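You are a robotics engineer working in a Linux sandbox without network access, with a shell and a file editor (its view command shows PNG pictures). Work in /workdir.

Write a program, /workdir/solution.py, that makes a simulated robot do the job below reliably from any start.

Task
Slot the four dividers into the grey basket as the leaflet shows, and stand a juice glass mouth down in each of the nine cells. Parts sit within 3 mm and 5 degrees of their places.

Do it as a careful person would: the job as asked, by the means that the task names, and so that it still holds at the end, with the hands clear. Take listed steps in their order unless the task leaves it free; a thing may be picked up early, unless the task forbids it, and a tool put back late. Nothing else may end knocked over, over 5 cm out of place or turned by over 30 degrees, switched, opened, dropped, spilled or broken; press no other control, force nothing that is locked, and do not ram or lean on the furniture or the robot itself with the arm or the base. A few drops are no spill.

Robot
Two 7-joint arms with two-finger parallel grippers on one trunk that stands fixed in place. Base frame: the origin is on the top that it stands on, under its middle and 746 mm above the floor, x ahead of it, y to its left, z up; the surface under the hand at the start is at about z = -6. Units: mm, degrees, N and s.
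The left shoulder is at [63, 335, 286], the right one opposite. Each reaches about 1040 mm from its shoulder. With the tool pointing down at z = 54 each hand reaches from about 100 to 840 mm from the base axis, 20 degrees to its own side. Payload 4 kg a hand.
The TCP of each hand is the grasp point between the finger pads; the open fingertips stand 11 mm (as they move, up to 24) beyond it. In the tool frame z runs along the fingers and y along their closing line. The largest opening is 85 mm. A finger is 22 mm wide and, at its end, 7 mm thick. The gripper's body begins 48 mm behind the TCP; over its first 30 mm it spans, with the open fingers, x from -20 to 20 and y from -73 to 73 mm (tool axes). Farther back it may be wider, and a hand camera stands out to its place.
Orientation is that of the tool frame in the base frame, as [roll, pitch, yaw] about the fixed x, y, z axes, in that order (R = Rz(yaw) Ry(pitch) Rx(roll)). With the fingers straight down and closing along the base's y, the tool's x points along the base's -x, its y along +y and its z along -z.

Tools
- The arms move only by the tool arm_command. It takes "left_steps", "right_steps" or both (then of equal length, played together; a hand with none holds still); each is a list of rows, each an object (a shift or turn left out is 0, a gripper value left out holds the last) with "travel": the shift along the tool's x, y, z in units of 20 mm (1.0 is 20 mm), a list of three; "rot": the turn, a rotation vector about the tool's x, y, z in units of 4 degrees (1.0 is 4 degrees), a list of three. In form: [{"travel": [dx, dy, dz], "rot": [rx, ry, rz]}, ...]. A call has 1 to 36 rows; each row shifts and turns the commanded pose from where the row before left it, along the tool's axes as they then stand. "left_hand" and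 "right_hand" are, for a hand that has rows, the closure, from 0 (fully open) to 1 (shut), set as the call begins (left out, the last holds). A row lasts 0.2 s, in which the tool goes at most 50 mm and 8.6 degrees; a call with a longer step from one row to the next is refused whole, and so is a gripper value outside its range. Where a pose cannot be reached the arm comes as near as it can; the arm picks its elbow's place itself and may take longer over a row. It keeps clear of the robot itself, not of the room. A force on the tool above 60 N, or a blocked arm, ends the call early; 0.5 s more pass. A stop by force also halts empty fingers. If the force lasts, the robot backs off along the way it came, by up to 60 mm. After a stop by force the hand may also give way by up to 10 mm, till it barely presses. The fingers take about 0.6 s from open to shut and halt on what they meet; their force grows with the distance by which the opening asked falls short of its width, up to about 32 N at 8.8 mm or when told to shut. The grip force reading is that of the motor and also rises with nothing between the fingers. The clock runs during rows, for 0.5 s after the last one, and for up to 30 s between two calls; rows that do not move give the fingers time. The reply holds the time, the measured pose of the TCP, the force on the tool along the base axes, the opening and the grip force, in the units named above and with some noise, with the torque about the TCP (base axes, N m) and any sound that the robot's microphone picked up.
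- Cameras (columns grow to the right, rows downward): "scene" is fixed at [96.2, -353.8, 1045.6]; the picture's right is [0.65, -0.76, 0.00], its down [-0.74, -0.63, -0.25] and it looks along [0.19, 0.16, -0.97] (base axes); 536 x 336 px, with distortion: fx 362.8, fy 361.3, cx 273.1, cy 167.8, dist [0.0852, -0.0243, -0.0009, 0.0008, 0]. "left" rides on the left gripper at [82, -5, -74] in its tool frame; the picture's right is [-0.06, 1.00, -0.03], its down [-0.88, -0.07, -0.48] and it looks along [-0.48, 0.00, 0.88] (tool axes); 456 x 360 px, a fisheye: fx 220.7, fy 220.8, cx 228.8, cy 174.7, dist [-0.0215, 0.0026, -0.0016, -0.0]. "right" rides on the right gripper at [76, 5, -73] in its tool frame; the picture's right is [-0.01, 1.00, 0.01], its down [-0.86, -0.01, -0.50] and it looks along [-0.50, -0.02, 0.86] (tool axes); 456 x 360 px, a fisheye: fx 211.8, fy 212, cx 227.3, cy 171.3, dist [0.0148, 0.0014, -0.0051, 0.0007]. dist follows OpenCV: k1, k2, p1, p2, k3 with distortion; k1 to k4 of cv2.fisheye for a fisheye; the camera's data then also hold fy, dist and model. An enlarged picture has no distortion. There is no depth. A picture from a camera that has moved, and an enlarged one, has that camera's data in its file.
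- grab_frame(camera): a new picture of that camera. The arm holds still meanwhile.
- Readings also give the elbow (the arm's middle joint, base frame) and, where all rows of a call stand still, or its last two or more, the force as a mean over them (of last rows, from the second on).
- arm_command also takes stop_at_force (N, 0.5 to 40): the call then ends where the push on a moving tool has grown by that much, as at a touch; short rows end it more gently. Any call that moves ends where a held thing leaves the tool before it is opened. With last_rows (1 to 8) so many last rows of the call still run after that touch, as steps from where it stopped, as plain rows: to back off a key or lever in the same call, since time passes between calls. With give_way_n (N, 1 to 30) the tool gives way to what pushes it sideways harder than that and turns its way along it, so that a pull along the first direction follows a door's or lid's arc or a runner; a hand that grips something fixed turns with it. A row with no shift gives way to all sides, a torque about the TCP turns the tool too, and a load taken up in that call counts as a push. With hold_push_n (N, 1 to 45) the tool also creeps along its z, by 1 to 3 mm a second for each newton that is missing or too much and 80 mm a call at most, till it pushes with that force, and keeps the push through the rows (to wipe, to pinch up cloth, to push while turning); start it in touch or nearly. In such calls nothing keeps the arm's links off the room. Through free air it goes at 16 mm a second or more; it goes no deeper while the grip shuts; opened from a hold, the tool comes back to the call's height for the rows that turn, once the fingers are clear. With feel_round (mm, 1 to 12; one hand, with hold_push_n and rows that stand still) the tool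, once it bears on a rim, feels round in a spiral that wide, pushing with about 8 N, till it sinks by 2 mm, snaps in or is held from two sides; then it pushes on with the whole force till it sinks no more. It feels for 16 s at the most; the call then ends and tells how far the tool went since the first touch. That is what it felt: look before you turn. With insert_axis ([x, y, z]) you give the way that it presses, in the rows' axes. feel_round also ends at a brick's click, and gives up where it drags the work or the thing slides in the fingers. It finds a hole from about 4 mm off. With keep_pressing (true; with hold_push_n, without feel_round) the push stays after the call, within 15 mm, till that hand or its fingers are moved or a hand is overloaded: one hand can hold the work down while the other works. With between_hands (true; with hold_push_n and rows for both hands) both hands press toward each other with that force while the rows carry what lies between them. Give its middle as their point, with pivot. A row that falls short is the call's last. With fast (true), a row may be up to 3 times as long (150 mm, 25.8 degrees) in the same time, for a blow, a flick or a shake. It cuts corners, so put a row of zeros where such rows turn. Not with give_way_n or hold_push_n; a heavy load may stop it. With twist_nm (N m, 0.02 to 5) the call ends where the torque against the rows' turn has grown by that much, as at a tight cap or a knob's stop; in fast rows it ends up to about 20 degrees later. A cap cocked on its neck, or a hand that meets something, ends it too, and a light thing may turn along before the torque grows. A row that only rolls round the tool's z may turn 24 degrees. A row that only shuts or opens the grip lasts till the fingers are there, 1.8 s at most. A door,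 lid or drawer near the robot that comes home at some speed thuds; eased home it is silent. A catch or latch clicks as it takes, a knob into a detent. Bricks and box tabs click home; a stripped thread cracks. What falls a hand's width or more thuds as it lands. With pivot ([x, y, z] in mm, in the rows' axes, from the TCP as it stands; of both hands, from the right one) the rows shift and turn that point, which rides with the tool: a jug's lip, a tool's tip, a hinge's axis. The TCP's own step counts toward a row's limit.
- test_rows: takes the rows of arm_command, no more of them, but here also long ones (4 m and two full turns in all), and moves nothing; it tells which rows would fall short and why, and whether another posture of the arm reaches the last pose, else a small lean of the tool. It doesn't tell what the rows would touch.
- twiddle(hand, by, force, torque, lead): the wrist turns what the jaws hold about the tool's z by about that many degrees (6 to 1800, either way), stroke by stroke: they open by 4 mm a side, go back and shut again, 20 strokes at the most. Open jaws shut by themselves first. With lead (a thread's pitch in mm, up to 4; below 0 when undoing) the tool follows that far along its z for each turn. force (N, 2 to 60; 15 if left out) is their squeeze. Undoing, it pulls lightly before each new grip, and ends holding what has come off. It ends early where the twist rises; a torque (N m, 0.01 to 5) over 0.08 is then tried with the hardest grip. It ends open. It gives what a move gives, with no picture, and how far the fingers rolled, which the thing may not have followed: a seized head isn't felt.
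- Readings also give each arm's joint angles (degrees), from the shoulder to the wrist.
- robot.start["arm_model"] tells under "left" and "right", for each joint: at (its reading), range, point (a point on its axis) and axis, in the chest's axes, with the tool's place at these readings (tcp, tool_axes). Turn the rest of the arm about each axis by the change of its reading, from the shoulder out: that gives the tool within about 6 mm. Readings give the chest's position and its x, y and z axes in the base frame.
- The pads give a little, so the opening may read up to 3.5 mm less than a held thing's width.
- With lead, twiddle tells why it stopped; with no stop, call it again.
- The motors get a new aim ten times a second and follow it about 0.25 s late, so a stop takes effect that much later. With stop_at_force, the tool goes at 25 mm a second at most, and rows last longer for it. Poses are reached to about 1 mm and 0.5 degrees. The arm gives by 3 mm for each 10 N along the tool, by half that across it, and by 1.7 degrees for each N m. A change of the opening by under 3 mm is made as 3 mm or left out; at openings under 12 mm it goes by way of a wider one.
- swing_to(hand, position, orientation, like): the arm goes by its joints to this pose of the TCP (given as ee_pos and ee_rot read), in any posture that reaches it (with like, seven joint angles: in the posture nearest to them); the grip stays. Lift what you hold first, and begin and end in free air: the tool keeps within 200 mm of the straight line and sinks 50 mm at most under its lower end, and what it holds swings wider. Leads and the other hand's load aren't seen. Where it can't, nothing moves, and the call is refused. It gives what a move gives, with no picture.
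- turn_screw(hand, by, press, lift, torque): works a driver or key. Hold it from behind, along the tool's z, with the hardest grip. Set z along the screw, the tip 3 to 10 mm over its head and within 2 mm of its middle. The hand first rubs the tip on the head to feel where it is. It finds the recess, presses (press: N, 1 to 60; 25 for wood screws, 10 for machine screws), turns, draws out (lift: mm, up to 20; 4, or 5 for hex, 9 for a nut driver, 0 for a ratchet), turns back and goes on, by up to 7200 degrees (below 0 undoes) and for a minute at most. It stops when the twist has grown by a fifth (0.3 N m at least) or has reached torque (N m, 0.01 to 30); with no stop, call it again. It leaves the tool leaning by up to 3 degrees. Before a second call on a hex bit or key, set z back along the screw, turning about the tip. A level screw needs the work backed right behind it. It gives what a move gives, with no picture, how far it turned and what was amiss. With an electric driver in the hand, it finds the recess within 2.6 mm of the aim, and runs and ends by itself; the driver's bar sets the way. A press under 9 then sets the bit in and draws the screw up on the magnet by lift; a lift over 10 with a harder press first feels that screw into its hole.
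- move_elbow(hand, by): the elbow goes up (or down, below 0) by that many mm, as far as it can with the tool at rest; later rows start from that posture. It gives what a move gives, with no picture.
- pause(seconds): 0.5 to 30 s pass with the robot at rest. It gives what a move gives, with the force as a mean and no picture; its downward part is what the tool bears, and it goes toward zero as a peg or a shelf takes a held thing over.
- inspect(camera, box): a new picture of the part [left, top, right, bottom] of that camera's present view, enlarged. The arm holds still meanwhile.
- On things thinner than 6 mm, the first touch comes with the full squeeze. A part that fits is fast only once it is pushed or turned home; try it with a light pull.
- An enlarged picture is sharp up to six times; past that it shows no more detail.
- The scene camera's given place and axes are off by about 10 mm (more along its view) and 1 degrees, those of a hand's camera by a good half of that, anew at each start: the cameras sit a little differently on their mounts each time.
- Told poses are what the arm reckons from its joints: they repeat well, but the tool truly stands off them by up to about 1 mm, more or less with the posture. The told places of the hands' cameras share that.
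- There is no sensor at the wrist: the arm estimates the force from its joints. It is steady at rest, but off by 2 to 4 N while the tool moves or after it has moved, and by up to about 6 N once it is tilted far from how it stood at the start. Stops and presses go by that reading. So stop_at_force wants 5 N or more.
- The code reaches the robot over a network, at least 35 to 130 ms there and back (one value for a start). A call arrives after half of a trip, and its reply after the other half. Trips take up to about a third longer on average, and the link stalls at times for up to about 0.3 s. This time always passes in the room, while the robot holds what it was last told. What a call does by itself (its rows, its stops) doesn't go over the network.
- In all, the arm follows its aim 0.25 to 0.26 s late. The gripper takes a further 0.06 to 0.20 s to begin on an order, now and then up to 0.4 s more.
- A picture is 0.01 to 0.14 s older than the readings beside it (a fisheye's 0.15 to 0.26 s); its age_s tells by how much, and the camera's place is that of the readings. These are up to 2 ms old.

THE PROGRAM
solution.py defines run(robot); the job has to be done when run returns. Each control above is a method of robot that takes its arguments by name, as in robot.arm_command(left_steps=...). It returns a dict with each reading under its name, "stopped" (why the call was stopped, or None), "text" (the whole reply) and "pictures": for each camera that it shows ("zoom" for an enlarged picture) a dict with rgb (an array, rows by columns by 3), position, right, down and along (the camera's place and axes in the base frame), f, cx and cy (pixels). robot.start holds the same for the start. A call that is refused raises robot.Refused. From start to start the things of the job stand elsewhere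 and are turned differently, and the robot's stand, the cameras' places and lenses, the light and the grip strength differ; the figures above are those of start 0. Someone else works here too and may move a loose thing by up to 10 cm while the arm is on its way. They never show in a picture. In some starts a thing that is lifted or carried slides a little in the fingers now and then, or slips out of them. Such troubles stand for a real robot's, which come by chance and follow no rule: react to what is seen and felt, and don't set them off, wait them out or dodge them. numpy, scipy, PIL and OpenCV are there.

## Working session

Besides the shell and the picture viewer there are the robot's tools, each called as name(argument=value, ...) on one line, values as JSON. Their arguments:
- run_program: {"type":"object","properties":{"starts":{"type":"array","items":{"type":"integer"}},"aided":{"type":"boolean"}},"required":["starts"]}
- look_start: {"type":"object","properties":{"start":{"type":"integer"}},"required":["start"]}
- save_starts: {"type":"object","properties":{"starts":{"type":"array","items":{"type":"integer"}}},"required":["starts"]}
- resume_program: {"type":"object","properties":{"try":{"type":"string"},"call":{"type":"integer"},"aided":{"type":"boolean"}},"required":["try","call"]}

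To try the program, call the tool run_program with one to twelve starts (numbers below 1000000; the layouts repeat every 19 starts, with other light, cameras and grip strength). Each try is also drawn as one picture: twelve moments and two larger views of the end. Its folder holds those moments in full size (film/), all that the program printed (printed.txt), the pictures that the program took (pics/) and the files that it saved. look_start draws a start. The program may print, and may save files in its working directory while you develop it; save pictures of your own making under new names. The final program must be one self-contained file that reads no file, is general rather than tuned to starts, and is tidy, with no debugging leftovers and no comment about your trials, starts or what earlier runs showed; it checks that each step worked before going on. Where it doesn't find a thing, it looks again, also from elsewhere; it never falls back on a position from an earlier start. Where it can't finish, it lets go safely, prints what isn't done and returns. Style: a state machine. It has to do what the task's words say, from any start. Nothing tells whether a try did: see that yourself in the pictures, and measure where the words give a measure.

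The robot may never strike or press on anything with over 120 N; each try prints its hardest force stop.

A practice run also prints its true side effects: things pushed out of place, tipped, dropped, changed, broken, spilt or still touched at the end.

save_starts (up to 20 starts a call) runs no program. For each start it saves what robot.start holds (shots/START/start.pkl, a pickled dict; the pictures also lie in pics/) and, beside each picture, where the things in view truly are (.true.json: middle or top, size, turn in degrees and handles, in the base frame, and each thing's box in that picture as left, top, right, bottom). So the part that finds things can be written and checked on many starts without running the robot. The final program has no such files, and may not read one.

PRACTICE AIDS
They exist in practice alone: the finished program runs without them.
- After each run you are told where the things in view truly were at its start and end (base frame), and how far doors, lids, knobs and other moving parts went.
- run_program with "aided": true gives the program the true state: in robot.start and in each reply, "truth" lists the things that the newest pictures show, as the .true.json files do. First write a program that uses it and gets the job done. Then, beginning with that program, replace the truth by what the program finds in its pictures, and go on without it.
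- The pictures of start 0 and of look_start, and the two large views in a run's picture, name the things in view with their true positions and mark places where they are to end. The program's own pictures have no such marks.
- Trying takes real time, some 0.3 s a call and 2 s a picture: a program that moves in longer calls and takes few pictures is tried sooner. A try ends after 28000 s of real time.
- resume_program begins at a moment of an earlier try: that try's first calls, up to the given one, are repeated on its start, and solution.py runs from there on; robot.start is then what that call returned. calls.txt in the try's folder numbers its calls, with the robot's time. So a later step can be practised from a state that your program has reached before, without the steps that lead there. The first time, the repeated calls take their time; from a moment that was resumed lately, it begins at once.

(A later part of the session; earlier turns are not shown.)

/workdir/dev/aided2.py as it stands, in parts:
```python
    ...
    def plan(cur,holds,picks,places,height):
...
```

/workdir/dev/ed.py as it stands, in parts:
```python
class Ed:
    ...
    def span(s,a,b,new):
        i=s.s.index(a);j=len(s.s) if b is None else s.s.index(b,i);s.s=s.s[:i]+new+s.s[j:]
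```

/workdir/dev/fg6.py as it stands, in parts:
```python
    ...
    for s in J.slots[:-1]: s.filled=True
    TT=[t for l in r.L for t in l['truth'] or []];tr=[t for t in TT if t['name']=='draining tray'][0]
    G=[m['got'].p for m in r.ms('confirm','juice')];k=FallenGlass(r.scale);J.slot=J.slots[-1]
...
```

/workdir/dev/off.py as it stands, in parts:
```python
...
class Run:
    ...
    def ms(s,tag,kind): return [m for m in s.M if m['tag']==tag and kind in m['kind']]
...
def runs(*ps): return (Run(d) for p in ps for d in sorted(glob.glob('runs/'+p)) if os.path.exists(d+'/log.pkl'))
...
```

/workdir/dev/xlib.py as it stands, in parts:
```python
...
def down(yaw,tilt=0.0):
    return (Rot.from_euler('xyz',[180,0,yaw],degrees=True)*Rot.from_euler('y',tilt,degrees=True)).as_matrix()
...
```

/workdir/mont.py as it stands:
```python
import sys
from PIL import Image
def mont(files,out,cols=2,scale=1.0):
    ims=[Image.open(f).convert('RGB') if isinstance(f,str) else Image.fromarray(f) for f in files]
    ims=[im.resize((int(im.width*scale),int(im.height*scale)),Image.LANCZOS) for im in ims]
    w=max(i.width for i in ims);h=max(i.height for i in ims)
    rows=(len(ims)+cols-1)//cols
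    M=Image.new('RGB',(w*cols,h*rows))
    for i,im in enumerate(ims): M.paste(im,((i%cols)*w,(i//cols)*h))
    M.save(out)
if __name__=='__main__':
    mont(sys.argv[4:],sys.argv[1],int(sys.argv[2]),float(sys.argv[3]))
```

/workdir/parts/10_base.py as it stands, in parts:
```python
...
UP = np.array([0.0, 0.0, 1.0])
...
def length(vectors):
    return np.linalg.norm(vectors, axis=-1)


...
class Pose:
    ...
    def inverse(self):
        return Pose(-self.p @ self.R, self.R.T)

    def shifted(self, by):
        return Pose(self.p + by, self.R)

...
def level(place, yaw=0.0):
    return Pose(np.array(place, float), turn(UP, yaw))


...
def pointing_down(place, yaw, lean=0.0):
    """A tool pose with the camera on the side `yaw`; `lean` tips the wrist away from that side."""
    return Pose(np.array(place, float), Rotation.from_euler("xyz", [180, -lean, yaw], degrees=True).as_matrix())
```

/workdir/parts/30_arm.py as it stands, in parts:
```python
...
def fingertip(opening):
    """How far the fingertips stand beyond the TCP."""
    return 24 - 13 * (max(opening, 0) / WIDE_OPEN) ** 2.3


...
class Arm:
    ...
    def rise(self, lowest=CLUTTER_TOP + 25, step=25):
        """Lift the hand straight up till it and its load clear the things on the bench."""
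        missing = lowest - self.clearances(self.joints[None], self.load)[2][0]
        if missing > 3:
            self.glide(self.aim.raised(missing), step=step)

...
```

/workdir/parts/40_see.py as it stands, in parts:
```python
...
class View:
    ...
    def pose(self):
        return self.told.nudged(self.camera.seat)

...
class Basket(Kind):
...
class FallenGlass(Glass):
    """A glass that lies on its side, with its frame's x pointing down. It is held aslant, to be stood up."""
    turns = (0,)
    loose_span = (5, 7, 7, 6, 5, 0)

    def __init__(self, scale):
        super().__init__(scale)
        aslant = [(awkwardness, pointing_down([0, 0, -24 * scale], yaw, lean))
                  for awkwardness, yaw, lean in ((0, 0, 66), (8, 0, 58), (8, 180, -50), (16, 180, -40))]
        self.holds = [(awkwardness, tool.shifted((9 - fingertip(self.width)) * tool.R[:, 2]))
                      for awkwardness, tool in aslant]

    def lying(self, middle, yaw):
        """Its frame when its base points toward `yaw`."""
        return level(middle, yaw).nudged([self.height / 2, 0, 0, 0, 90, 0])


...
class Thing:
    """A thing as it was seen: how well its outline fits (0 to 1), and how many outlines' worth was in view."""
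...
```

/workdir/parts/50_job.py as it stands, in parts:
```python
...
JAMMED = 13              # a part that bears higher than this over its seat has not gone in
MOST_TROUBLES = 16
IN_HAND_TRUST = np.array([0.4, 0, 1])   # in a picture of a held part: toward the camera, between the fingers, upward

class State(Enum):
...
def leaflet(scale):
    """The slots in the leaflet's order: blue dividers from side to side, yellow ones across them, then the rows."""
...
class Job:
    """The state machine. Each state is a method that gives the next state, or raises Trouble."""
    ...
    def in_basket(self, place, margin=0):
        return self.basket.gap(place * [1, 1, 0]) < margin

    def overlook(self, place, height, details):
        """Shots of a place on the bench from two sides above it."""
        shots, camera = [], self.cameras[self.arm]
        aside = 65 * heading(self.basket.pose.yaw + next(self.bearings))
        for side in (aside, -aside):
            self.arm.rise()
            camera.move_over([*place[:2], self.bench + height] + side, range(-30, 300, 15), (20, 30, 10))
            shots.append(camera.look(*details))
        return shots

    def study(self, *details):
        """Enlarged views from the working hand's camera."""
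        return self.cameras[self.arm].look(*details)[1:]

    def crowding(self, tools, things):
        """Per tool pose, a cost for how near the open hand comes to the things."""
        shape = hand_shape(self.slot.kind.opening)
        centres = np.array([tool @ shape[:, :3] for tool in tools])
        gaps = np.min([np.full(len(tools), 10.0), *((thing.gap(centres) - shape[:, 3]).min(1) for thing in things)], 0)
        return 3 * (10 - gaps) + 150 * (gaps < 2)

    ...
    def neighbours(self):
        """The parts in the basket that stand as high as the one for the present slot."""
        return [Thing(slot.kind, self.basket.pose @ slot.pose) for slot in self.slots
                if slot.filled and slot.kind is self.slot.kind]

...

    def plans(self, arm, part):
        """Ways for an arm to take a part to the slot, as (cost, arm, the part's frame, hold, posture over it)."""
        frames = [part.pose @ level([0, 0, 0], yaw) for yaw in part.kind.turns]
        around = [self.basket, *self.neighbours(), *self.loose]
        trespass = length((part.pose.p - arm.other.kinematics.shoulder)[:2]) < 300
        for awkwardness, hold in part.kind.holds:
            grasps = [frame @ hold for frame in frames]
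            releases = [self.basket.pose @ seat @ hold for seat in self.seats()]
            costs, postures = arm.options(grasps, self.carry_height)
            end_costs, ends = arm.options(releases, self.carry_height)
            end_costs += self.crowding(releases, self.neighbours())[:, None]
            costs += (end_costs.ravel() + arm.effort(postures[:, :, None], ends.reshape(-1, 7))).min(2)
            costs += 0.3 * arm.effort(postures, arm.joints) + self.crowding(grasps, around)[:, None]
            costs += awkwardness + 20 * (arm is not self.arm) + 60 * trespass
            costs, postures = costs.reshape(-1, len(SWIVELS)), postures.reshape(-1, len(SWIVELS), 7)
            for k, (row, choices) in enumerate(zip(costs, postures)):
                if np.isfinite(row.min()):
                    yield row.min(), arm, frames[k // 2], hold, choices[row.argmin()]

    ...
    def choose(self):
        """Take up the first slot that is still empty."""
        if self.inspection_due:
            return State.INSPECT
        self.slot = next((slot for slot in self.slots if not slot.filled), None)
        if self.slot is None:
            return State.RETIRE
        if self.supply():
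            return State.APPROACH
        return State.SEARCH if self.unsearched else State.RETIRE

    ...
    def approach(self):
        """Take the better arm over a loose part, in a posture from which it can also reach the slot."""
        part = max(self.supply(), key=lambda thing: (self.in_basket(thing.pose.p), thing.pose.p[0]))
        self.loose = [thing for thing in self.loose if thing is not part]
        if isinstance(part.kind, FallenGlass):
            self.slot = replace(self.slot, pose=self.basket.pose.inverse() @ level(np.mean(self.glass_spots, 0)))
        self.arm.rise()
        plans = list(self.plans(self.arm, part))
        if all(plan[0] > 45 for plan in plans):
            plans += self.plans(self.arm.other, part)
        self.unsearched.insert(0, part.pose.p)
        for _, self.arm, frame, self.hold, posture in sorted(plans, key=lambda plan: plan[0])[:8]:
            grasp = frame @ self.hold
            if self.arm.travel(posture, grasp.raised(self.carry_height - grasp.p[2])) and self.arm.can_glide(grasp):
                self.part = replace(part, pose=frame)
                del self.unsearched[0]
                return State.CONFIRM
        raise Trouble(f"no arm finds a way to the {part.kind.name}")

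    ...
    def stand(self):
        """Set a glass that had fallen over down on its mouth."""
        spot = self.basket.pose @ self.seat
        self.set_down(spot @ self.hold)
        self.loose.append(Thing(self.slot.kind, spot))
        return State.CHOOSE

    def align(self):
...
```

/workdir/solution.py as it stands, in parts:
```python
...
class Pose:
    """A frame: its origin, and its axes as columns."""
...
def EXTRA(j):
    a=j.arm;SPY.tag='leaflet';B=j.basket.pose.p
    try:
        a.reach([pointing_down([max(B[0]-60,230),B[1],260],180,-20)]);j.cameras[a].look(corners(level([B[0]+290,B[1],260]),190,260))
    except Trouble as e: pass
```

View /workdir/runs/019_start47/film.png

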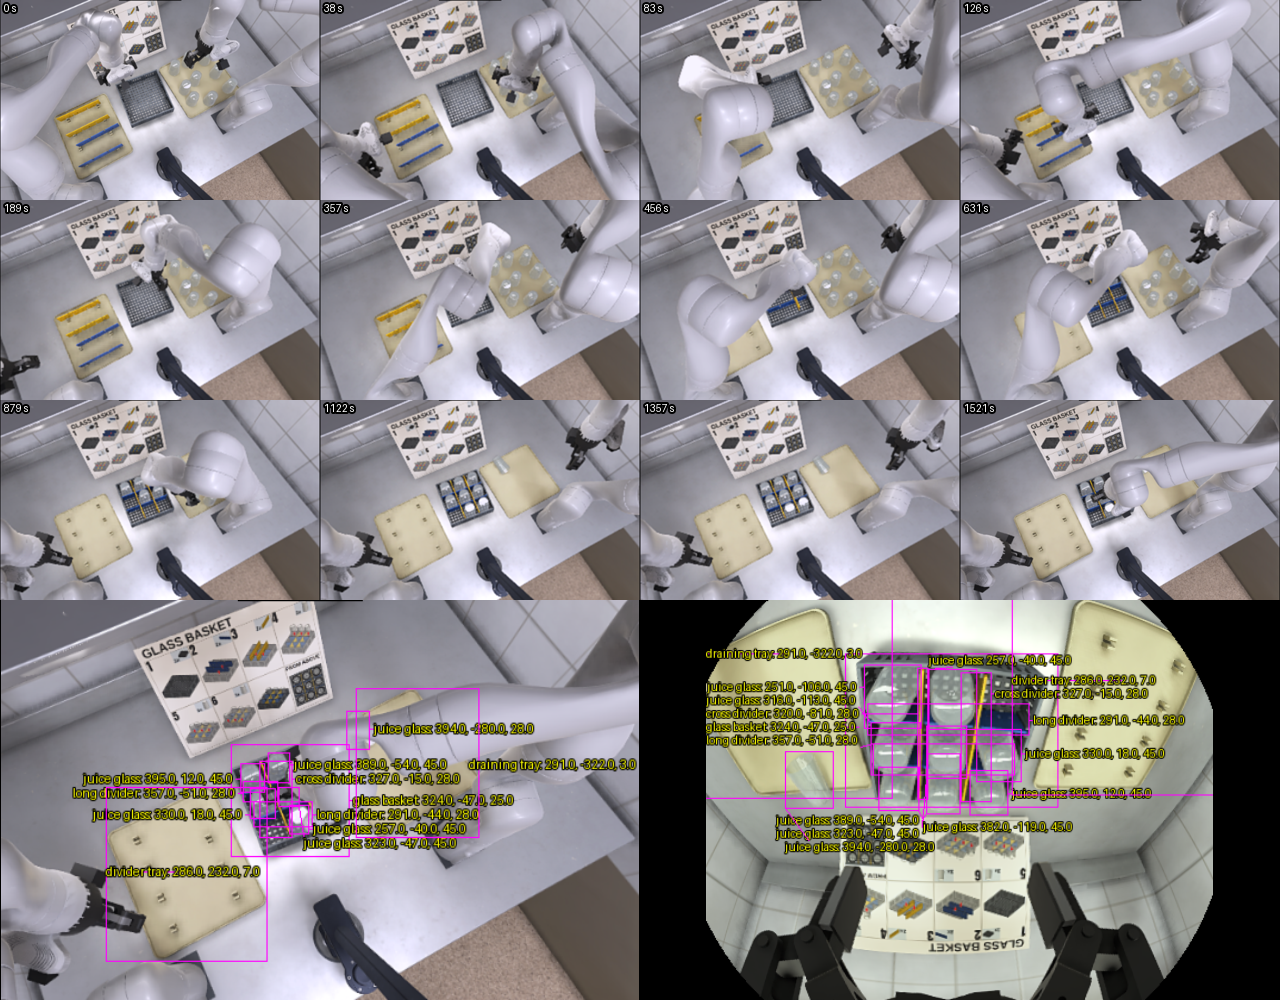

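```bash
cd /workdir && python3 - <<'E'
import sys;sys.path.append('dev')
from ed import Ed
with Ed('parts/40_see.py') as e:
    e.r('''with its frame's x pointing down. It is held aslant, to be stood up."""''','''with its frame's x pointing down. Only holds that slant can stand it up."""''')
    e.span('        aslant = [','    def lying','''        tools = [pointing_down([0, 0, -24 * scale], 180 * (lean < 0), lean) for lean in (58, 66, 90, 112, -50, -90, -112)]
        self.holds = [(0, tool.shifted((9 - fingertip(self.width)) * tool.R[:, 2])) for tool in tools]

''')
with Ed('parts/50_job.py') as e:
    e.r('''        if isinstance(part.kind, FallenGlass):
            self.slot = replace(self.slot, pose=self.basket.pose.inverse() @ level(np.mean(self.glass_spots, 0)))
        self.arm.rise()
        plans = list(self.plans(self.arm, part))
        if all(plan[0] > 45 for plan in plans):
            plans += self.plans(self.arm.other, part)
''','''        self.arm.rise()
        for self.slot in self.stations(part.kind):
            plans = list(self.plans(self.arm, part))
            if all(plan[0] > 45 for plan in plans):
                plans += self.plans(self.arm.other, part)
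            if any(plan[0] < GRAZING for plan in plans):
                break
''')
    e.r('150 * (gaps < 2)','GRAZING * (gaps < 2)')
    e.r('''MOST_TROUBLES = 16
''','''GRAZING = 150            # the cost of a plan in which the hand may brush against something
MOST_TROUBLES = 16
''')
    e.r('if slot.filled and slot.kind is self.slot.kind]','if slot.filled and slot.kind.name == self.slot.kind.name]')
    e.r('''    def plans(self, arm, part):''','''    def stations(self, kind):
        """Where to take a part: to the slot. A fallen glass is stood on its tray, or else laid there more handily."""
        if not isinstance(kind, FallenGlass):
            return [self.slot]
        top, from_basket = np.mean(self.glass_spots, 0), self.basket.pose.inverse()
        handy = kind.lying(top + (kind.half - kind.height) * UP, np.degrees(np.arctan2(-top[1], -top[0])))
        return [replace(self.slot, pose=from_basket @ level(top)), replace(self.slot, pose=from_basket @ handy, kind=kind)]

    def plans(self, arm, part):''')
    e.r('''        """Set a glass that had fallen over down on its mouth."""
''','''        """Set a glass that had fallen over down on its tray."""
''')
    e.r('''        self.loose.append(Thing(self.slot.kind, spot))
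''','''        self.loose.append(Thing(self.slot.kind, spot))
        self.troubles += 1
''')
    e.r('''        if self.slot is None:
''','''        if self.slot is None or self.troubles > MOST_TROUBLES:
''')
E
cat > dev/fg5.py <<'E'
# reachability of fallen glasses
from off import *
rng=np.random.default_rng(0)
for r in runs(*sys.argv[1:]):
    J=r.J;J.basket=Thing(r.K['basket'],r.M[-1]['basket']);J.room.middle=J.basket.pose.p;J.slots=r.slots
    for s in J.slots[:-1]: s.filled=True
    TT=[t for l in r.L for t in l['truth'] or []];tr=[t for t in TT if t['name']=='draining tray'][0]
    J.glass_spots=G=[m['got'].p for m in r.ms('confirm','juice')];k=FallenGlass(r.scale)
    J.slot=J.slots[-1];ST=J.stations(k);J.arm=J.arms[0 if tr['centre'][1]>0 else 1];out=[]
    while len(out)<12:
        p=level([*tr['centre'][:2],J.bench+29],tr['yaw'])@[*(rng.uniform(-1,1,2)*(np.array(tr['size'][:2])/2-15)),0];th=Thing(k,k.lying(p,rng.uniform(0,360)))
        if not out: th=Thing(k,J.basket.pose@ST[1].pose)
        elif J.in_basket(p,35) or J.in_basket(th.pose.p,5) or length(p[:2]-J.arm.kinematics.shoulder[:2])<100: continue
        for J.slot in ST:
            P=list(J.plans(J.arm,th))
            if all(x[0]>45 for x in P): P+=J.plans(J.arm.other,th)
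            b=min(P,key=lambda x:x[0],default=None)
            if b and b[0]<150: break
        out.append('%s%.0f/h%d%s'%('R'*(J.slot is ST[1]),b[0],[h is b[3] for _,h in k.holds].index(True),'' if b[1] is J.arm else 'o') if b and b[0]<150 else 'NO(%s %s %d)'%(b and int(b[0]),p[:2].astype(int),np.degrees(np.arctan2(*th.pose.R[1::-1,2]))))
    print(r.name,*out,flush=True)
E
time (python3 dev/fg5.py '018*' > /tmp/a.txt & python3 dev/fg5.py '019*' > /tmp/b.txt; wait); cat /tmp/a.txt /tmp/b.txt; grep -n "STATE search near left" -B6 runs/019_start47/trace.txt | head -8 | cut -c1-150;  grep -n "STATE search near left" -B6 runs/019_start48/trace.txt | head -8 | cut -c1-150
```

```text
018_37 100/h0o R105/h2 R74/h3 64/h0 NO(None [ 232 -447] -97) 42/h0o 44/h0 R71/h3 43/h0 R75/h6 35/h0 73/h4
018_38 44/h0 45/h0o 42/h0o 28/h0 60/h4 88/h1 102/h0o 50/h0 49/h0 27/h0 40/h0 56/h0
018_39 38/h0o R82/h6 R61/h6 80/h1 74/h1 R80/h6 73/h1 77/h1 R73/h6 34/h4 32/h4 68/h1
018_40 50/h0 18/h4 63/h4o 39/h0 R55/h6o 51/h0 103/h1 50/h1 63/h1 37/h0 45/h0o 45/h0
018_41 34/h0o R74/h2 42/h0 R62/h6 R74/h5 95/h0o 82/h0 79/h1 42/h4o 31/h4 R60/h3 R60/h3
018_42 38/h0o 76/h4 46/h0 R52/h6 45/h0 NO(None [ 252 -339] -81) 39/h4 40/h4 R77/h5 73/h1 50/h4o 129/h1o
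018_43 99/h0o 37/h4 62/h0 35/h4 NO(None [ 230 -356] -104) 95/h1 R100/h5o 44/h0 R80/h6 R71/h6 68/h4 97/h0o
018_44 95/h0o R58/h5 R59/h3 29/h4 R45/h3 55/h0 R57/h5 R65/h5 50/h0 R61/h3 R69/h5 R66/h2
019_45 100/h0o R77/h2 R62/h5 55/h0 NO(None [ 218 -413] -97) 37/h0o 43/h0 R59/h6 41/h0 R64/h6 35/h0 78/h4
019_46 98/h0o 106/h4o R79/h6 NO(None [ 224 -431] -135) 81/h1 79/h4 NO(None [ 201 -305] 162) 37/h4 35/h0 NO(None [ 242 -360] -118) 55/h4o 65/h1
019_47 101/h0o 49/h0 NO(None [ 282 -436] -87) 92/h1 R73/h6 NO(None [ 191 -433] -97) 53/h0 60/h1 R93/h3 53/h4 30/h4 55/h0
019_48 98/h0o 54/h4 55/h0 61/h4o 54/h1 50/h4 33/h4 113/h1o 52/h4 R54/h6 R60/h6 36/h4
019_49 96/h0o R83/h5 32/h0 NO(None [ 259 -370] -107) NO(None [ 216 -438] -48) 96/h0o R67/h3 71/h0 95/h0o 35/h4 R65/h3 R85/h6
019_50 40/h0o 60/h4 35/h0 147/h1o 48/h0 98/h1 32/h4 32/h4 R63/h5 74/h1 51/h4 100/h0o
019_51 97/h0o 89/h1 34/h4 R73/h6 31/h0 34/h4 R90/h3 64/h1 R78/h5 43/h1 R83/h6 R78/h5
019_52 41/h0o R102/h6 66/h4 R81/h3 37/h0o 55/h0 R77/h6 R73/h6 56/h4 R70/h6 38/h4o 37/h4
019_53 100/h0o 38/h0o 39/h4 R100/h6 38/h0 R91/h3 63/h1 100/h0o R61/h6 34/h4 48/h1 R85/h6
019_54 99/h0o R39/h6 52/h4o 70/h4o R67/h3 40/h4 100/h0o 43/h0 35/h0 43/h4 R52/h6 R45/h6
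019_55 96/h0o 46/h0 39/h0 R39/h6 42/h0o R48/h3 61/h1 R53/h3 38/h0o 31/h4 R55/h6 60/h1
019_56 98/h0o 54/h4 103/h0o R94/h5 75/h1 58/h0 R77/h3 36/h0o 87/h0 110/h0o 55/h4 R65/h3
880-580 pic 185
881-   # MATCH verify <genexpr> basket d [ 0.2  0.3 -0.1] [0. 0. 0.] fit 0.88 shown 1.0 err [-0.6 -0.7 -1.1] 0.2
882-   # MATCH verify <genexpr> basket d [ 0.2  0.3 -0.1] [0. 0. 0.] fit 0.88 shown 1.0 err [-0.6 -0.7 -1.1] 0.3
883-   # MATCH verify judge juice_glass d [-0.7  0.5  0.6] [0. 0. 0.] fit 1.00 shown 1.0 err [ 0.2 -0.5 -1.3] 0.0
884-   # MATCH verify judge juice_glass d [ -0.7   0.5 -21.4] [-0.   0.1 -0. ] fit 0.98 shown 1.0 err [ 0.2 -0.5 -1.4] 0.0
885-   # STATE choose near centre glass cpu 279 mem 296
886:   # STATE search near left glass cpu 279 mem 296
--
825-555 pic 177
826-   # MATCH verify <genexpr> basket d [-0.1  0.  -0.1] [ 0.  0. -0.] fit 0.99 shown 1.0 err [-0.5 -1.9 -1.8] -0.1
827-   # MATCH verify <genexpr> basket d [-0.1  0.  -0.1] [ 0.  0. -0.] fit 0.99 shown 1.0 err [-0.5 -1.9 -1.8] -0.2
828-   # MATCH verify judge juice_glass d [-0.6 -0.2 -0.4] [0. 0. 0.] fit 0.87 shown 1.0 err [-0.6 -2.5 -3.6] 0.0
829-   # MATCH verify judge juice_glass d [ -0.1  -0.5 -21.6] [-0.   0.4  0. ] fit 0.90 shown 1.0 err [-0.1 -2.8 -2.7] 0.0
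830-   # STATE choose near centre glass cpu 289 mem 297
831:   # STATE search near left glass cpu 289 mem 297
--
real	1m20.017s
user	2m9.833s
sys	0m2.167s
```

```bash
cd /workdir && cat > dev/fg7.py <<'E'
from off import *
for r in runs(*sys.argv[1:]):
    J=r.J;J.basket=Thing(r.K['basket'],r.M[-1]['basket']);J.room.middle=J.basket.pose.p;J.slots=r.slots
    for s in J.slots[:-1]: s.filled=True
    J.glass_spots=G=[m['got'].p for m in r.ms('confirm','juice')];k=FallenGlass(r.scale);top=np.mean(G,0)
    J.slot=J.slots[-1];J.slot=J.stations(k)[0];J.arm=J.arms[0 if top[1]>0 else 1];out=[]
    for y in range(0,181,20):
        th=Thing(k,k.lying(top-53*UP,-y*J.arm.outward))
        b=min(J.plans(J.arm,th),key=lambda x:x[0],default=None)
        out.append('%3.0f/h%d'%(b[0],[h is b[3] for _,h in k.holds].index(True)) if b else '   -  ')
    print(r.name,*out,top[:2].astype(int),flush=True)
E
(python3 dev/fg7.py '018*' > /tmp/a.txt & python3 dev/fg7.py '019*' > /tmp/b.txt; wait); cat /tmp/a.txt /tmp/b.txt; sed -n 578,583p runs/019_start47/calls.txt | cut -c1-120; sed -n 553,558p runs/019_start48/calls.txt | cut -c1-120; cat dev/rp.py | head -20
```

```text
018_37  57/h0  51/h0  34/h0  35/h0  37/h4  46/h0    -      -      -      -   [ 347 -347]
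018_38  74/h1  56/h4  75/h1  46/h0  35/h0  29/h0  28/h0  29/h0  31/h0  49/h0 [389  76]
018_39  77/h1  69/h4  48/h4  33/h0  36/h4  39/h0  37/h4  68/h0    -      -   [ 402 -260]
018_40  60/h4  55/h4  73/h1  41/h0  32/h0  29/h0  28/h0  29/h0  31/h0  49/h0 [381  79]
018_41  76/h4  63/h4  38/h4  35/h4  32/h4  37/h4  78/h0    -      -      -   [ 388 -362]
018_42    -      -    51/h4  35/h4  33/h4  32/h4  48/h4  68/h1    -      -   [ 402 -301]
018_43  46/h0  36/h0  35/h0  36/h4  41/h4  64/h4    -      -      -      -   [ 290 -317]
018_44  64/h4  46/h4  32/h4  30/h4  28/h4  38/h4    -      -      -      -   [ 362 -357]
019_45  57/h0  49/h1  34/h0  32/h0  37/h4  42/h4    -      -      -      -   [ 335 -323]
019_46  43/h0  33/h0  34/h0  35/h4  39/h0  61/h4    -      -      -      -   [ 295 -342]
019_47  44/h0  34/h0  35/h0  37/h4  41/h4  58/h0    -      -      -      -   [ 286 -319]
019_48  51/h0  44/h0  35/h0  34/h4  38/h4  37/h4  52/h0    -      -      -   [ 312 -280]
019_49  48/h0  38/h4  27/h4  26/h4  25/h4  35/h4    -      -      -      -   [ 326 -337]
019_50    -      -    48/h4  28/h4  26/h4  26/h4  35/h4  52/h1    -      -   [ 419 -297]
019_51  59/h0  58/h1  39/h4  33/h0  42/h0  34/h4  59/h0    -      -      -   [373 297]
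019_52    -      -    56/h4  37/h4  35/h4  34/h4  43/h4  56/h1    -      -   [412 298]
019_53  59/h1  54/h1  38/h4  33/h0  35/h4  33/h0  58/h0    -      -      -   [ 354 -278]
019_54  66/h0  51/h0  33/h0  36/h4  36/h0  31/h0  35/h0  55/h0    -      -   [340 223]
019_55  59/h0  47/h0  34/h0  36/h4  38/h4  33/h4  32/h0  50/h0    -      -   [331 207]
019_56  53/h0  43/h4  29/h4  28/h4  34/h4  40/h4    -      -      -      -   [ 342 -344]
578 1020.8 s swing_to
579 1021.6 s arm_command
580 1021.7 s grab_frame
581 1021.9 s inspect
582 1022.1 s inspect
583 1022.3 s inspect
553 1044.3 s arm_command
554 1044.4 s grab_frame
555 1044.5 s inspect
556 1044.7 s inspect
557 1044.9 s inspect
558 1045.1 s inspect
# rp.py tag kind verbose runs...
from off import *
tag,kind,verb=sys.argv[1:4];A=[]
for r in runs(*sys.argv[4:]):
    E=[]
    for m in r.ms(tag,kind):
        V=r.views(m);th=match(r.K[m["kind"]],m["pose"],[v for v in V if not v.fisheye],m['span']);b=nearest(V[0],'glass basket' if kind=='basket' else m['kind'],th.pose.p)
        if b is None: continue
        e=[*((th.pose.p-b.p)@th.pose.R),0 if 'juice' in kind else wrap(th.pose.yaw-b.yaw,90),100*th.fit];E.append(e)
        if verb=='1': print('  ',m['views'][0],np.array(e),'d',m['pose'].inverse()@th.pose.p)
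    if E: print(r.name,len(E),'mean',np.mean(E,0),'std',np.std(E,0),'minfit %d'%np.min(E,0)[4])
```

```bash
cd /workdir && python3 - <<'E'
import sys;sys.path.append('dev')
from ed import Ed
with Ed('parts/50_job.py') as e:
    e.span('        top, from_basket =','    def plans','''        standing = level(np.mean(self.glass_spots, 0))
        lying = kind.lying(standing.p + (kind.half - kind.height) * UP, -75 * np.sign(standing.p[1]))
        return [replace(self.slot, pose=self.basket.pose.inverse() @ standing),
                replace(self.slot, pose=self.basket.pose.inverse() @ lying, kind=kind)]

''')
with Ed('parts/40_see.py') as e:
    e.r('''180 * (lean < 0), lean) for lean in (58''','''180 * (lean < 0), lean)
                 for lean in (58''')
E
cat > dev/mkres.py <<'E'
# mkres.py RUN NFILLED [python lines]: builds solution.py that resumes with the state of RUN
from off import *
import base64
r=next(runs(sys.argv[1]));B=r.M[-1]['basket'];G=[m['got'].p for m in r.ms('confirm','juice')]
S=dict(start={k:v for k,v in r.D['start'].items() if k not in('pictures','truth','text')},seats=r.D['seats'],casts=r.D['casts'],scale=r.scale,B=(B.p,B.R),G=G,D=[m['got'].p for m in r.ms('confirm','divider')])
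os.system('./mk.sh')
open('solution.py','a').write('''
import base64
_S=pickle.loads(base64.b64decode(%r));EXTRA=None
_ji=Job.__init__
def _j(s,robot):
    robot.start={**_S['start'],**robot.start};robot.last=robot.start;_ji(s,robot)
Job.__init__=_j
def _sv(s):
    for a,c in s.cameras.items(): c.seat=_S['seats'][a.side];c.casts=_S['casts'][a.side]
    s.basket=Thing(Basket(_S['scale']),Pose(*_S['B']));s.room.middle=s.basket.pose.p;s.slots=leaflet(_S['scale']);s.glass_spots=list(_S['G'])
    for x in s.slots[:%s]: x.filled=True;x.tries=1
    s.arm=min(s.arms,key=lambda a:a.pose.p[2]);s.unsearched=[np.mean(_S['G'],0)]*2
    %s
    return State.CHOOSE
Job.survey=_sv
'''%(base64.b64encode(pickle.dumps(S)),sys.argv[2],';'.join(sys.argv[3:]) or 'pass'))
E
python3 dev/mkres.py 019_start47 12
```

```text
1583 solution.py
```

resume_program(try="019_start47", call=575, aided=true)

```text
start 47: the program ran to its end; ended at 2130 s after 641 calls; force stops 0; side effects: gr glass5 was dropped, not set down; picture: runs/020_start47/film.png
truly, at the start (base frame, mm): glass basket middle [324.0, -47.0, 25.0], turned -96.0 degrees; long divider middle [177.0, 232.0, 26.0], turned 90.0 degrees; long divider middle [265.0, 210.0, 26.0], turned 91.0 degrees; cross divider middle [322.0, 232.0, 26.0], turned 90.0 degrees; cross divider middle [406.0, 241.0, 26.0], turned 89.0 degrees; juice glass middle [390.0, -242.0, 42.0], turned 106.0 degrees; juice glass middle [396.0, -319.0, 42.0], turned 142.0 degrees; juice glass middle [365.0, -400.0, 42.0], turned -24.0 degrees; juice glass middle [278.0, -236.0, 42.0], turned -41.0 degrees; juice glass middle [294.0, -299.0, 42.0], turned -130.0 degrees; juice glass middle [281.0, -407.0, 42.0], turned 38.0 degrees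; juice glass middle [213.0, -238.0, 42.0], turned -7.0 degrees; juice glass middle [177.0, -310.0, 42.0], turned 95.0 degrees; juice glass middle [190.0, -421.0, 42.0], turned 77.0 degrees; glass basket leaflet middle [610.0, -79.0, 119.0], turned -92.0 degrees; draining tray middle [291.0, -322.0, 3.0], turned -89.0 degrees
truly, at the end (base frame, mm): glass basket middle [337.0, -46.0, 25.0], turned -97.0 degrees; long divider middle [304.0, -42.0, 28.0], turned 83.0 degrees; long divider middle [370.0, -51.0, 28.0], turned 83.0 degrees; cross divider middle [341.0, -13.0, 28.0], turned -7.0 degrees; cross divider middle [332.0, -80.0, 28.0], turned -7.0 degrees; juice glass middle [408.0, -47.0, 48.0], turned 126.0 degrees; juice glass middle [393.0, -120.0, 45.0], turned 179.0 degrees; juice glass middle [423.0, 10.0, 76.0], turned 91.0 degrees; juice glass middle [348.0, -52.0, 66.0], turned 76.0 degrees; juice glass middle [348.0, -387.0, 42.0], turned -119.0 degrees; juice glass middle [257.0, -438.0, 25.0], turned -95.0 degrees; juice glass middle [352.0, 14.0, 67.0], turned 77.0 degrees; juice glass middle [278.0, -39.0, 70.0], turned 164.0 degrees; juice glass middle [98.0, -407.0, 21.0], turned 100.0 degrees; divider tray middle [286.0, 232.0, 7.0], turned -90.0 degrees; draining tray middle [291.0, -322.0, 3.0], turned -89.0 degrees
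call 38 insert: the near left glass does not go in
redo call 96 confirm: the juice glass is not where it was
redo call 151 insert: the far left glass does not go in
redo call 185 confirm: the juice glass is not where it was
redo call 217 confirm: the juice glass is not where it was
redo call 257 grasp: the fingers met something beside the juice glass
redo call 292 grasp: the fingers met something beside the juice glass
call 339 insert: the far centre glass does not go in
redo call 379 grasp: the fingers met something beside the juice glass
call 427 insert: the far centre glass does not go in
redo call 468 grasp: the fingers met something beside the juice glass
redo call 499 confirm: the juice glass is not where it was
redo call 533 confirm: the juice glass is not where it was
redo call 567 confirm: the juice glass is not where it was
redo call 605 confirm: the juice glass is not where it was
redo call 636 confirm: the juice glass is not where it was
Not done: far centre glass, far left glass, middle centre glass, middle left glass, near right glass, near centre glass, near left glass
```

```bash
cd /workdir && sed -n 868,880p runs/019_start47/trace.txt | cut -c1-150; sed -n 570,577p runs/019_start47/calls.txt; head -100 runs/020_start47/trace.txt | grep -v " pic " | cut -c1-190
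```

```text
   # MATCH align align juice_glass d [-0.2 -0.5  7.2] [0. 0. 0.] fit 0.96 shown 1.4 err [-0.1 -0.4 -1.6] 0.0
   # STATE insert near centre glass cpu 278 mem 296
572 arm_c right t 972.8 [257.6 -41.1 156.6] [-179.8  -33.9  -73.5] F [-1.8  2.1 -1.2] w 45.1 T [-10  -5   5]
573 arm_c right t 980.0 [257.2 -39.6  81.7] [-179.8  -33.9  -73.5] F [-0.8  2.8  0.9] w 45.1 T [-16  11   2] stopped in row 33 (right hand): the force
   # SEAT near_centre_glass [-0.5  0.1  0.8]
574 arm_c right t 981.4 [257.2 -39.6  81.7] [-179.8  -33.9  -73.5] F [-0.6  2.7  0.6] w 57.6 T [-13  10   1]
575 arm_c right t 983.0 [257.4 -40.1 146.8] [-180.   -34.   -73.3] F [-1.1  3.5 -1.3] w 57.3 T [-33   5  -7]
576 arm_c right t 984.3 [257.5 -40.1 146.8] [179.9 -34.  -73.3] F [-0.7  3.8  0.6] w 85.1 T [-25  10 -11]
   # STATE verify near centre glass cpu 278 mem 296
577 arm_c right t 985.1 [257.5 -40.1 146.8] [179.9 -34.  -73.3] F [-0.8  3.7  0.6] w 85.1 T [-25  10 -10]
578 pic 183
579 pic 184
580 pic 185
570 993.6 s arm_command
571 993.6 s grab_frame
572 993.8 s inspect
573 994.0 s inspect
574 994.3 s inspect
575 994.4 s inspect
576 1016.7 s swing_to
577 1018.2 s swing_to
   # STATE choose None cpu 1 mem 97
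   # STATE search near left glass cpu 1 mem 97
1 swing left t 970.3 [200.  319.8 289.6] [179.8  -0.1 134.8] F [ 1.9 -2.4 -2. ] w 85.1 dq 3.0 [   1  -23   -2  127    0   76 -137] [-105  339  673]
2 swing right t 972.2 [ 232.8 -220.7  219.1] [-179.9  -20.2  -74.9] F [-2.   2.9 -0.1] w 85.1 dq 6.0 [  50    2   -6  127   17   66 -140] [  72 -324  706]
3 arm_c right t 973.0 [ 232.8 -220.8  219.1] [-179.9  -20.1  -74.9] F [-2.   2.8 -0.1] w 85.1 T [-32 -17  -4]
9 swing right t 976.1 [ 315.4 -322.   218.9] [179.8 -19.8 -74.8] F [-0.7  2.2 -1.2] w 85.1 dq 8.0 [  34    1    8  128   23   57 -114] [  69 -330  707]
10 arm_c right t 976.9 [ 315.2 -321.5  218.8] [179.8 -19.9 -74.8] F [-0.7  2.4 -1.2] w 85.1 T [-33   1   0]
   # LOOSE 1 j [ 342 -389   83] f0.78;
   # STATE choose near left glass cpu 21 mem 181
   # STATE approach near left glass cpu 21 mem 181
16 swing right t 999.9 [ 420.  -179.9  204.7] [180.  -25.1 -44.9] F [-1.6  1.  -1.6] w 85.1 dq 1.0 [ 73  19  40 115  17  47 -92] [ 108 -196  682]
17 swing right t 1003.4 [ 343.3 -388.4  213.2] [ 179.8  -24.2 -134.7] F [-3.2  2.7 -1.5] w 85.1 dq 1.0 [ 58  57 103 112 -31  83 -79] [261 -36 510]
18 test_rows right every row is in reach
   # PLAN right [ 342.3 -389.2   82.8] -135 lean 24 [-1.4  0.  -2.8]
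   # STATE confirm near left glass cpu 23 mem 181
19 arm_c right t 1004.6 [ 342.8 -388.8  144.9] [ 180.   -24.3 -135. ] F [-0.6  3.4 -0.9] w 85.1 T [-31  -2  23]
20 arm_c right t 1005.4 [ 342.9 -388.4  145.1] [-179.9  -24.1 -134.9] F [-0.9  2.4 -1.1] w 85.1 T [-19  -5  17]
   # MATCH confirm confirm juice_glass d [-0.8  0.  -1. ] [0. 0. 0.] fit 1.00 shown 1.0 err [-0.2 -0.4 -2.1] 0.0
   # STATE grasp near left glass cpu 23 mem 181
23 arm_c right t 1006.8 [ 343.2 -388.2  112. ] [-180.   -24.2 -134.9] F [-0.4  3.1 -0.5] w 60.5 T [-23  -4   8]
24 arm_c right t 1007.6 [ 343.2 -388.1  112.4] [-179.9  -24.1 -134.9] F [-0.3  3.1 -0.6] w 60.5 T [-24  -1   8]
   # MATCH grasp grasp juice_glass d [0.1 0.6 0. ] [0. 0. 0.] fit 1.00 shown 1.0 err [-0.   0.2 -2.1] 0.0
26 arm_c right t 1009.7 [ 343.9 -388.2   79.3] [-179.9  -24.2 -134.9] F [-0.9  2.7  0.7] w 60.5 T [-28 -10  -6]
27 arm_c right t 1011.1 [ 343.7 -388.    79.4] [-179.9  -24.2 -134.9] F [-1.   3.7  1. ] w 46.1 T [-36 -10   0]
   # STATE carry near left glass cpu 23 mem 181
28 arm_c right t 1012.4 [ 343.9 -387.6  104.1] [-179.9  -24.2 -134.9] F [-1.4  2.4 -1.1] w 46.1 T [-24 -12  16]
29 arm_c right t 1014.0 [ 344.  -387.4  213.4] [-180.   -24.2 -134.9] F [-2.1  2.  -2.4] w 46.1 T [-28 -18   1]
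30 swing right t 1019.3 [420.2 -39.1 205.1] [-179.9  -25.   -90.1] F [-2.   1.5 -1.3] w 45.6 dq 1.0 [  71   44   42   76   -7   84 -123] [161 -55 588]
31 swing right t 1021.9 [263.6  25.4 213.4] [179.8 -23.8 -50.9] F [-1.1  3.7 -0.5] w 45.6 dq 1.0 [  75   28    1   92   20   75 -133] [ 117 -139  657]
   # STATE align near left glass cpu 25 mem 181
32 arm_c right t 1023.0 [263.9  24.8 162. ] [179.9 -23.9 -50.9] F [-2.2  3.2 -1.4] w 45.6 T [-42  -8 -12]
33 arm_c right t 1023.8 [263.9  25.  162.5] [179.9 -23.9 -50.9] F [-2.1  3.2 -1.8] w 45.6 T [-42  -9 -11]
   # MATCH align <genexpr> basket d [0.8 1.8 0.9] [ 0.   0.  -0.6] fit 0.25 shown 1.2 err [-12.6  -1.3  -0.2] 0.6
   # MATCH align <genexpr> basket d [ 8.2  2.1 -0. ] [ 0.   0.  -1.8] fit 0.54 shown 1.2 err [-5.2 -1.1 -1.1] -0.6
   # MATCH align align juice_glass d [-1.5 -0.4  7.4] [0. 0. 0.] fit 0.68 shown 1.3 err [-0.3 -0.6 -2. ] 0.0
   # STATE insert near left glass cpu 26 mem 181
37 arm_c right t 1026.0 [274.8  27.9 157. ] [179.8 -23.8 -52.4] F [-1.3  0.9 -1.7] w 45.6 T [ -7  -9 -14]
38 arm_c right t 1029.2 [275.5  27.3 131. ] [179.8 -23.9 -52.4] F [-0.7  0.9  0.6] w 45.6 T [-17  15  13] stopped in row 13 (right hand): the force on the tool changed by as much as was aske
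   # TROUBLE insert the near left glass does not go in high 49.9
   # STATE recover near left glass cpu 26 mem 181
39 arm_c right t 1031.4 [274.7  27.8 207.8] [179.9 -23.9 -52.4] F [-0.1  1.4 -1. ] w 45.6 T [-10  18 -22]
40 swing right t 1035.9 [419.9 -39.5 204.7] [-179.6  -25.1  -90. ] F [-1.5  3.3 -3. ] w 45.6 dq 1.0 [  71   43   42   76   -7   84 -123] [160 -55 589]
41 swing right t 1039.4 [ 343.1 -388.   213.3] [-179.9  -24.  -134.9] F [ 0.1  2.5 -1.3] w 45.6 dq 1.0 [ 58  57 103 112 -31  83 -79] [260 -35 510]
42 arm_c right t 1047.1 [ 342.9 -388.7   79.9] [-179.9  -24.  -135. ] F [-2.1  2.5  0.3] w 45.6 T [-41 -28   1] stopped in row 36 (right hand): the force on the tool changed by as much as wa
43 arm_c right t 1048.3 [ 342.9 -388.7   79.8] [-179.9  -24.1 -135. ] F [-2.   2.8  0.5] w 57.6 T [-36 -28   1]
44 arm_c right t 1049.9 [ 343.4 -388.1  146. ] [-179.8  -24.  -134.9] F [-1.7  2.2  0.7] w 57.6 T [-27 -25   1]
45 arm_c right t 1051.2 [ 343.3 -388.3  144.8] [-179.8  -24.  -135. ] F [-2.8  1.5  1.7] w 85.1 T [-13 -40   4]
   # STATE search near left glass cpu 28 mem 181
46 arm_c right t 1052.0 [ 343.4 -388.2  149.9] [-179.8  -24.  -135. ] F [-1.8  2.6 -0.2] w 85.1 T [-32 -14  -1]
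47 swing right t 1053.5 [ 403.  -316.9  212.6] [-180.   -30.2 -105.2] F [-1.4  2.1 -1. ] w 85.1 dq 2.0 [ 72  59  98 106 -30  78 -73] [186  13 495]
48 arm_c right t 1054.3 [ 402.9 -317.4  212.3] [-180.   -30.1 -105.3] F [-1.4  2.  -1. ] w 85.1 T [-30   0   8]
54 swing right t 1057.0 [ 299.5 -396.5  211.8] [ 179.9  -30.  -104.8] F [ 0.3  2.3 -0.9] w 85.1 dq 0.0 [ 76  57 112 127 -27  66 -55] [162  10 512]
55 arm_c right t 1057.7 [ 300.1 -396.5  211.8] [ 179.9  -29.9 -105.1] F [-0.8  1.9  0.1] w 85.1 T [-31  -6  -2]
   # LOOSE 1 j [ 342 -389   82] f0.87;
   # STATE choose near left glass cpu 45 mem 194
   # STATE inspect near left glass cpu 45 mem 194
61 swing right t 1078.8 [ 420.  -419.8  205.4] [179.9 -24.8 -45.2] F [-0.1  1.1 -1.4] w 85.1 dq 1.0 [ 71  22  91 130 -20  30 -14] [ 124 -182  675]
62 swing right t 1081.6 [263.1 -11.3 193.9] [179.9 -20.3  29.9] F [-0.5  2.   0.2] w 85.1 dq 2.0 [119  12  61 127  -1  29 -30] [  22 -243  696]
63 arm_c right t 1082.3 [263.6 -11.7 194. ] [-180.   -20.2   29.8] F [-0.2  1.9  0.2] w 85.1 T [-25   3 -17]
66 swing right t 1084.7 [308.4 -93.5 194.2] [179.9 -20.  -14.8] F [-0.6  2.8 -0.9] w 85.1 dq 1.0 [122  23  80 125  -8  41 -54] [ -20 -181  671]
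67 arm_c right t 1085.5 [308.4 -93.4 194.1] [179.9 -20.  -14.7] F [-0.6  2.7 -1. ] w 85.1 T [-45   3 -17]
   # MATCH inspect <genexpr> basket d [0.  0.1 0.4] [ 0.   0.  -0.1] fit 0.62 shown 1.8 err [-5.2 -0.9 -0.7] -0.6
   # MATCH inspect <genexpr> basket d [4.6 0.1 0.4] [0. 0. 0.] fit 0.95 shown 1.8 err [-0.6 -1.  -0.7] -0.5
   # MATCH inspect <genexpr> basket d [0.  0.1 0.4] [ 0.   0.  -0.1] fit 0.62 shown 1.8 err [-5.2 -0.9 -0.7] -0.6
   # MATCH inspect <genexpr> basket d [4.6 0.1 0.4] [0. 0. 0.] fit 0.95 shown 1.8 err [-0.6 -1.  -0.7] -0.5
   # MATCH inspect <genexpr> basket d [-0.  -0.1 -0.1] [0. 0. 0.] fit 0.94 shown 0.9 err [-0.6 -1.1 -0.8] -0.5
   # MATCH inspect <genexpr> basket d [-0.  -0.1 -0.1] [0. 0. 0.] fit 0.94 shown 0.9 err [-0.6 -1.1 -0.8] -0.5
   # MATCH inspect <genexpr> basket d [-0.   0.1 -0.3] [ 0.  0. -0.] fit 0.97 shown 0.9 err [-0.6 -0.8 -1. ] -0.5
   # MATCH inspect <genexpr> basket d [-0.   0.1 -0.3] [ 0.  0. -0.] fit 0.97 shown 0.9 err [-0.6 -0.8 -1. ] -0.5
   # MATCH inspect judge juice_glass d [-0.9  0.2  0.2] [0. 0. 0.] fit 0.68 shown 2.0 err [-0.8 -0.6 -1.3] 0.0
```

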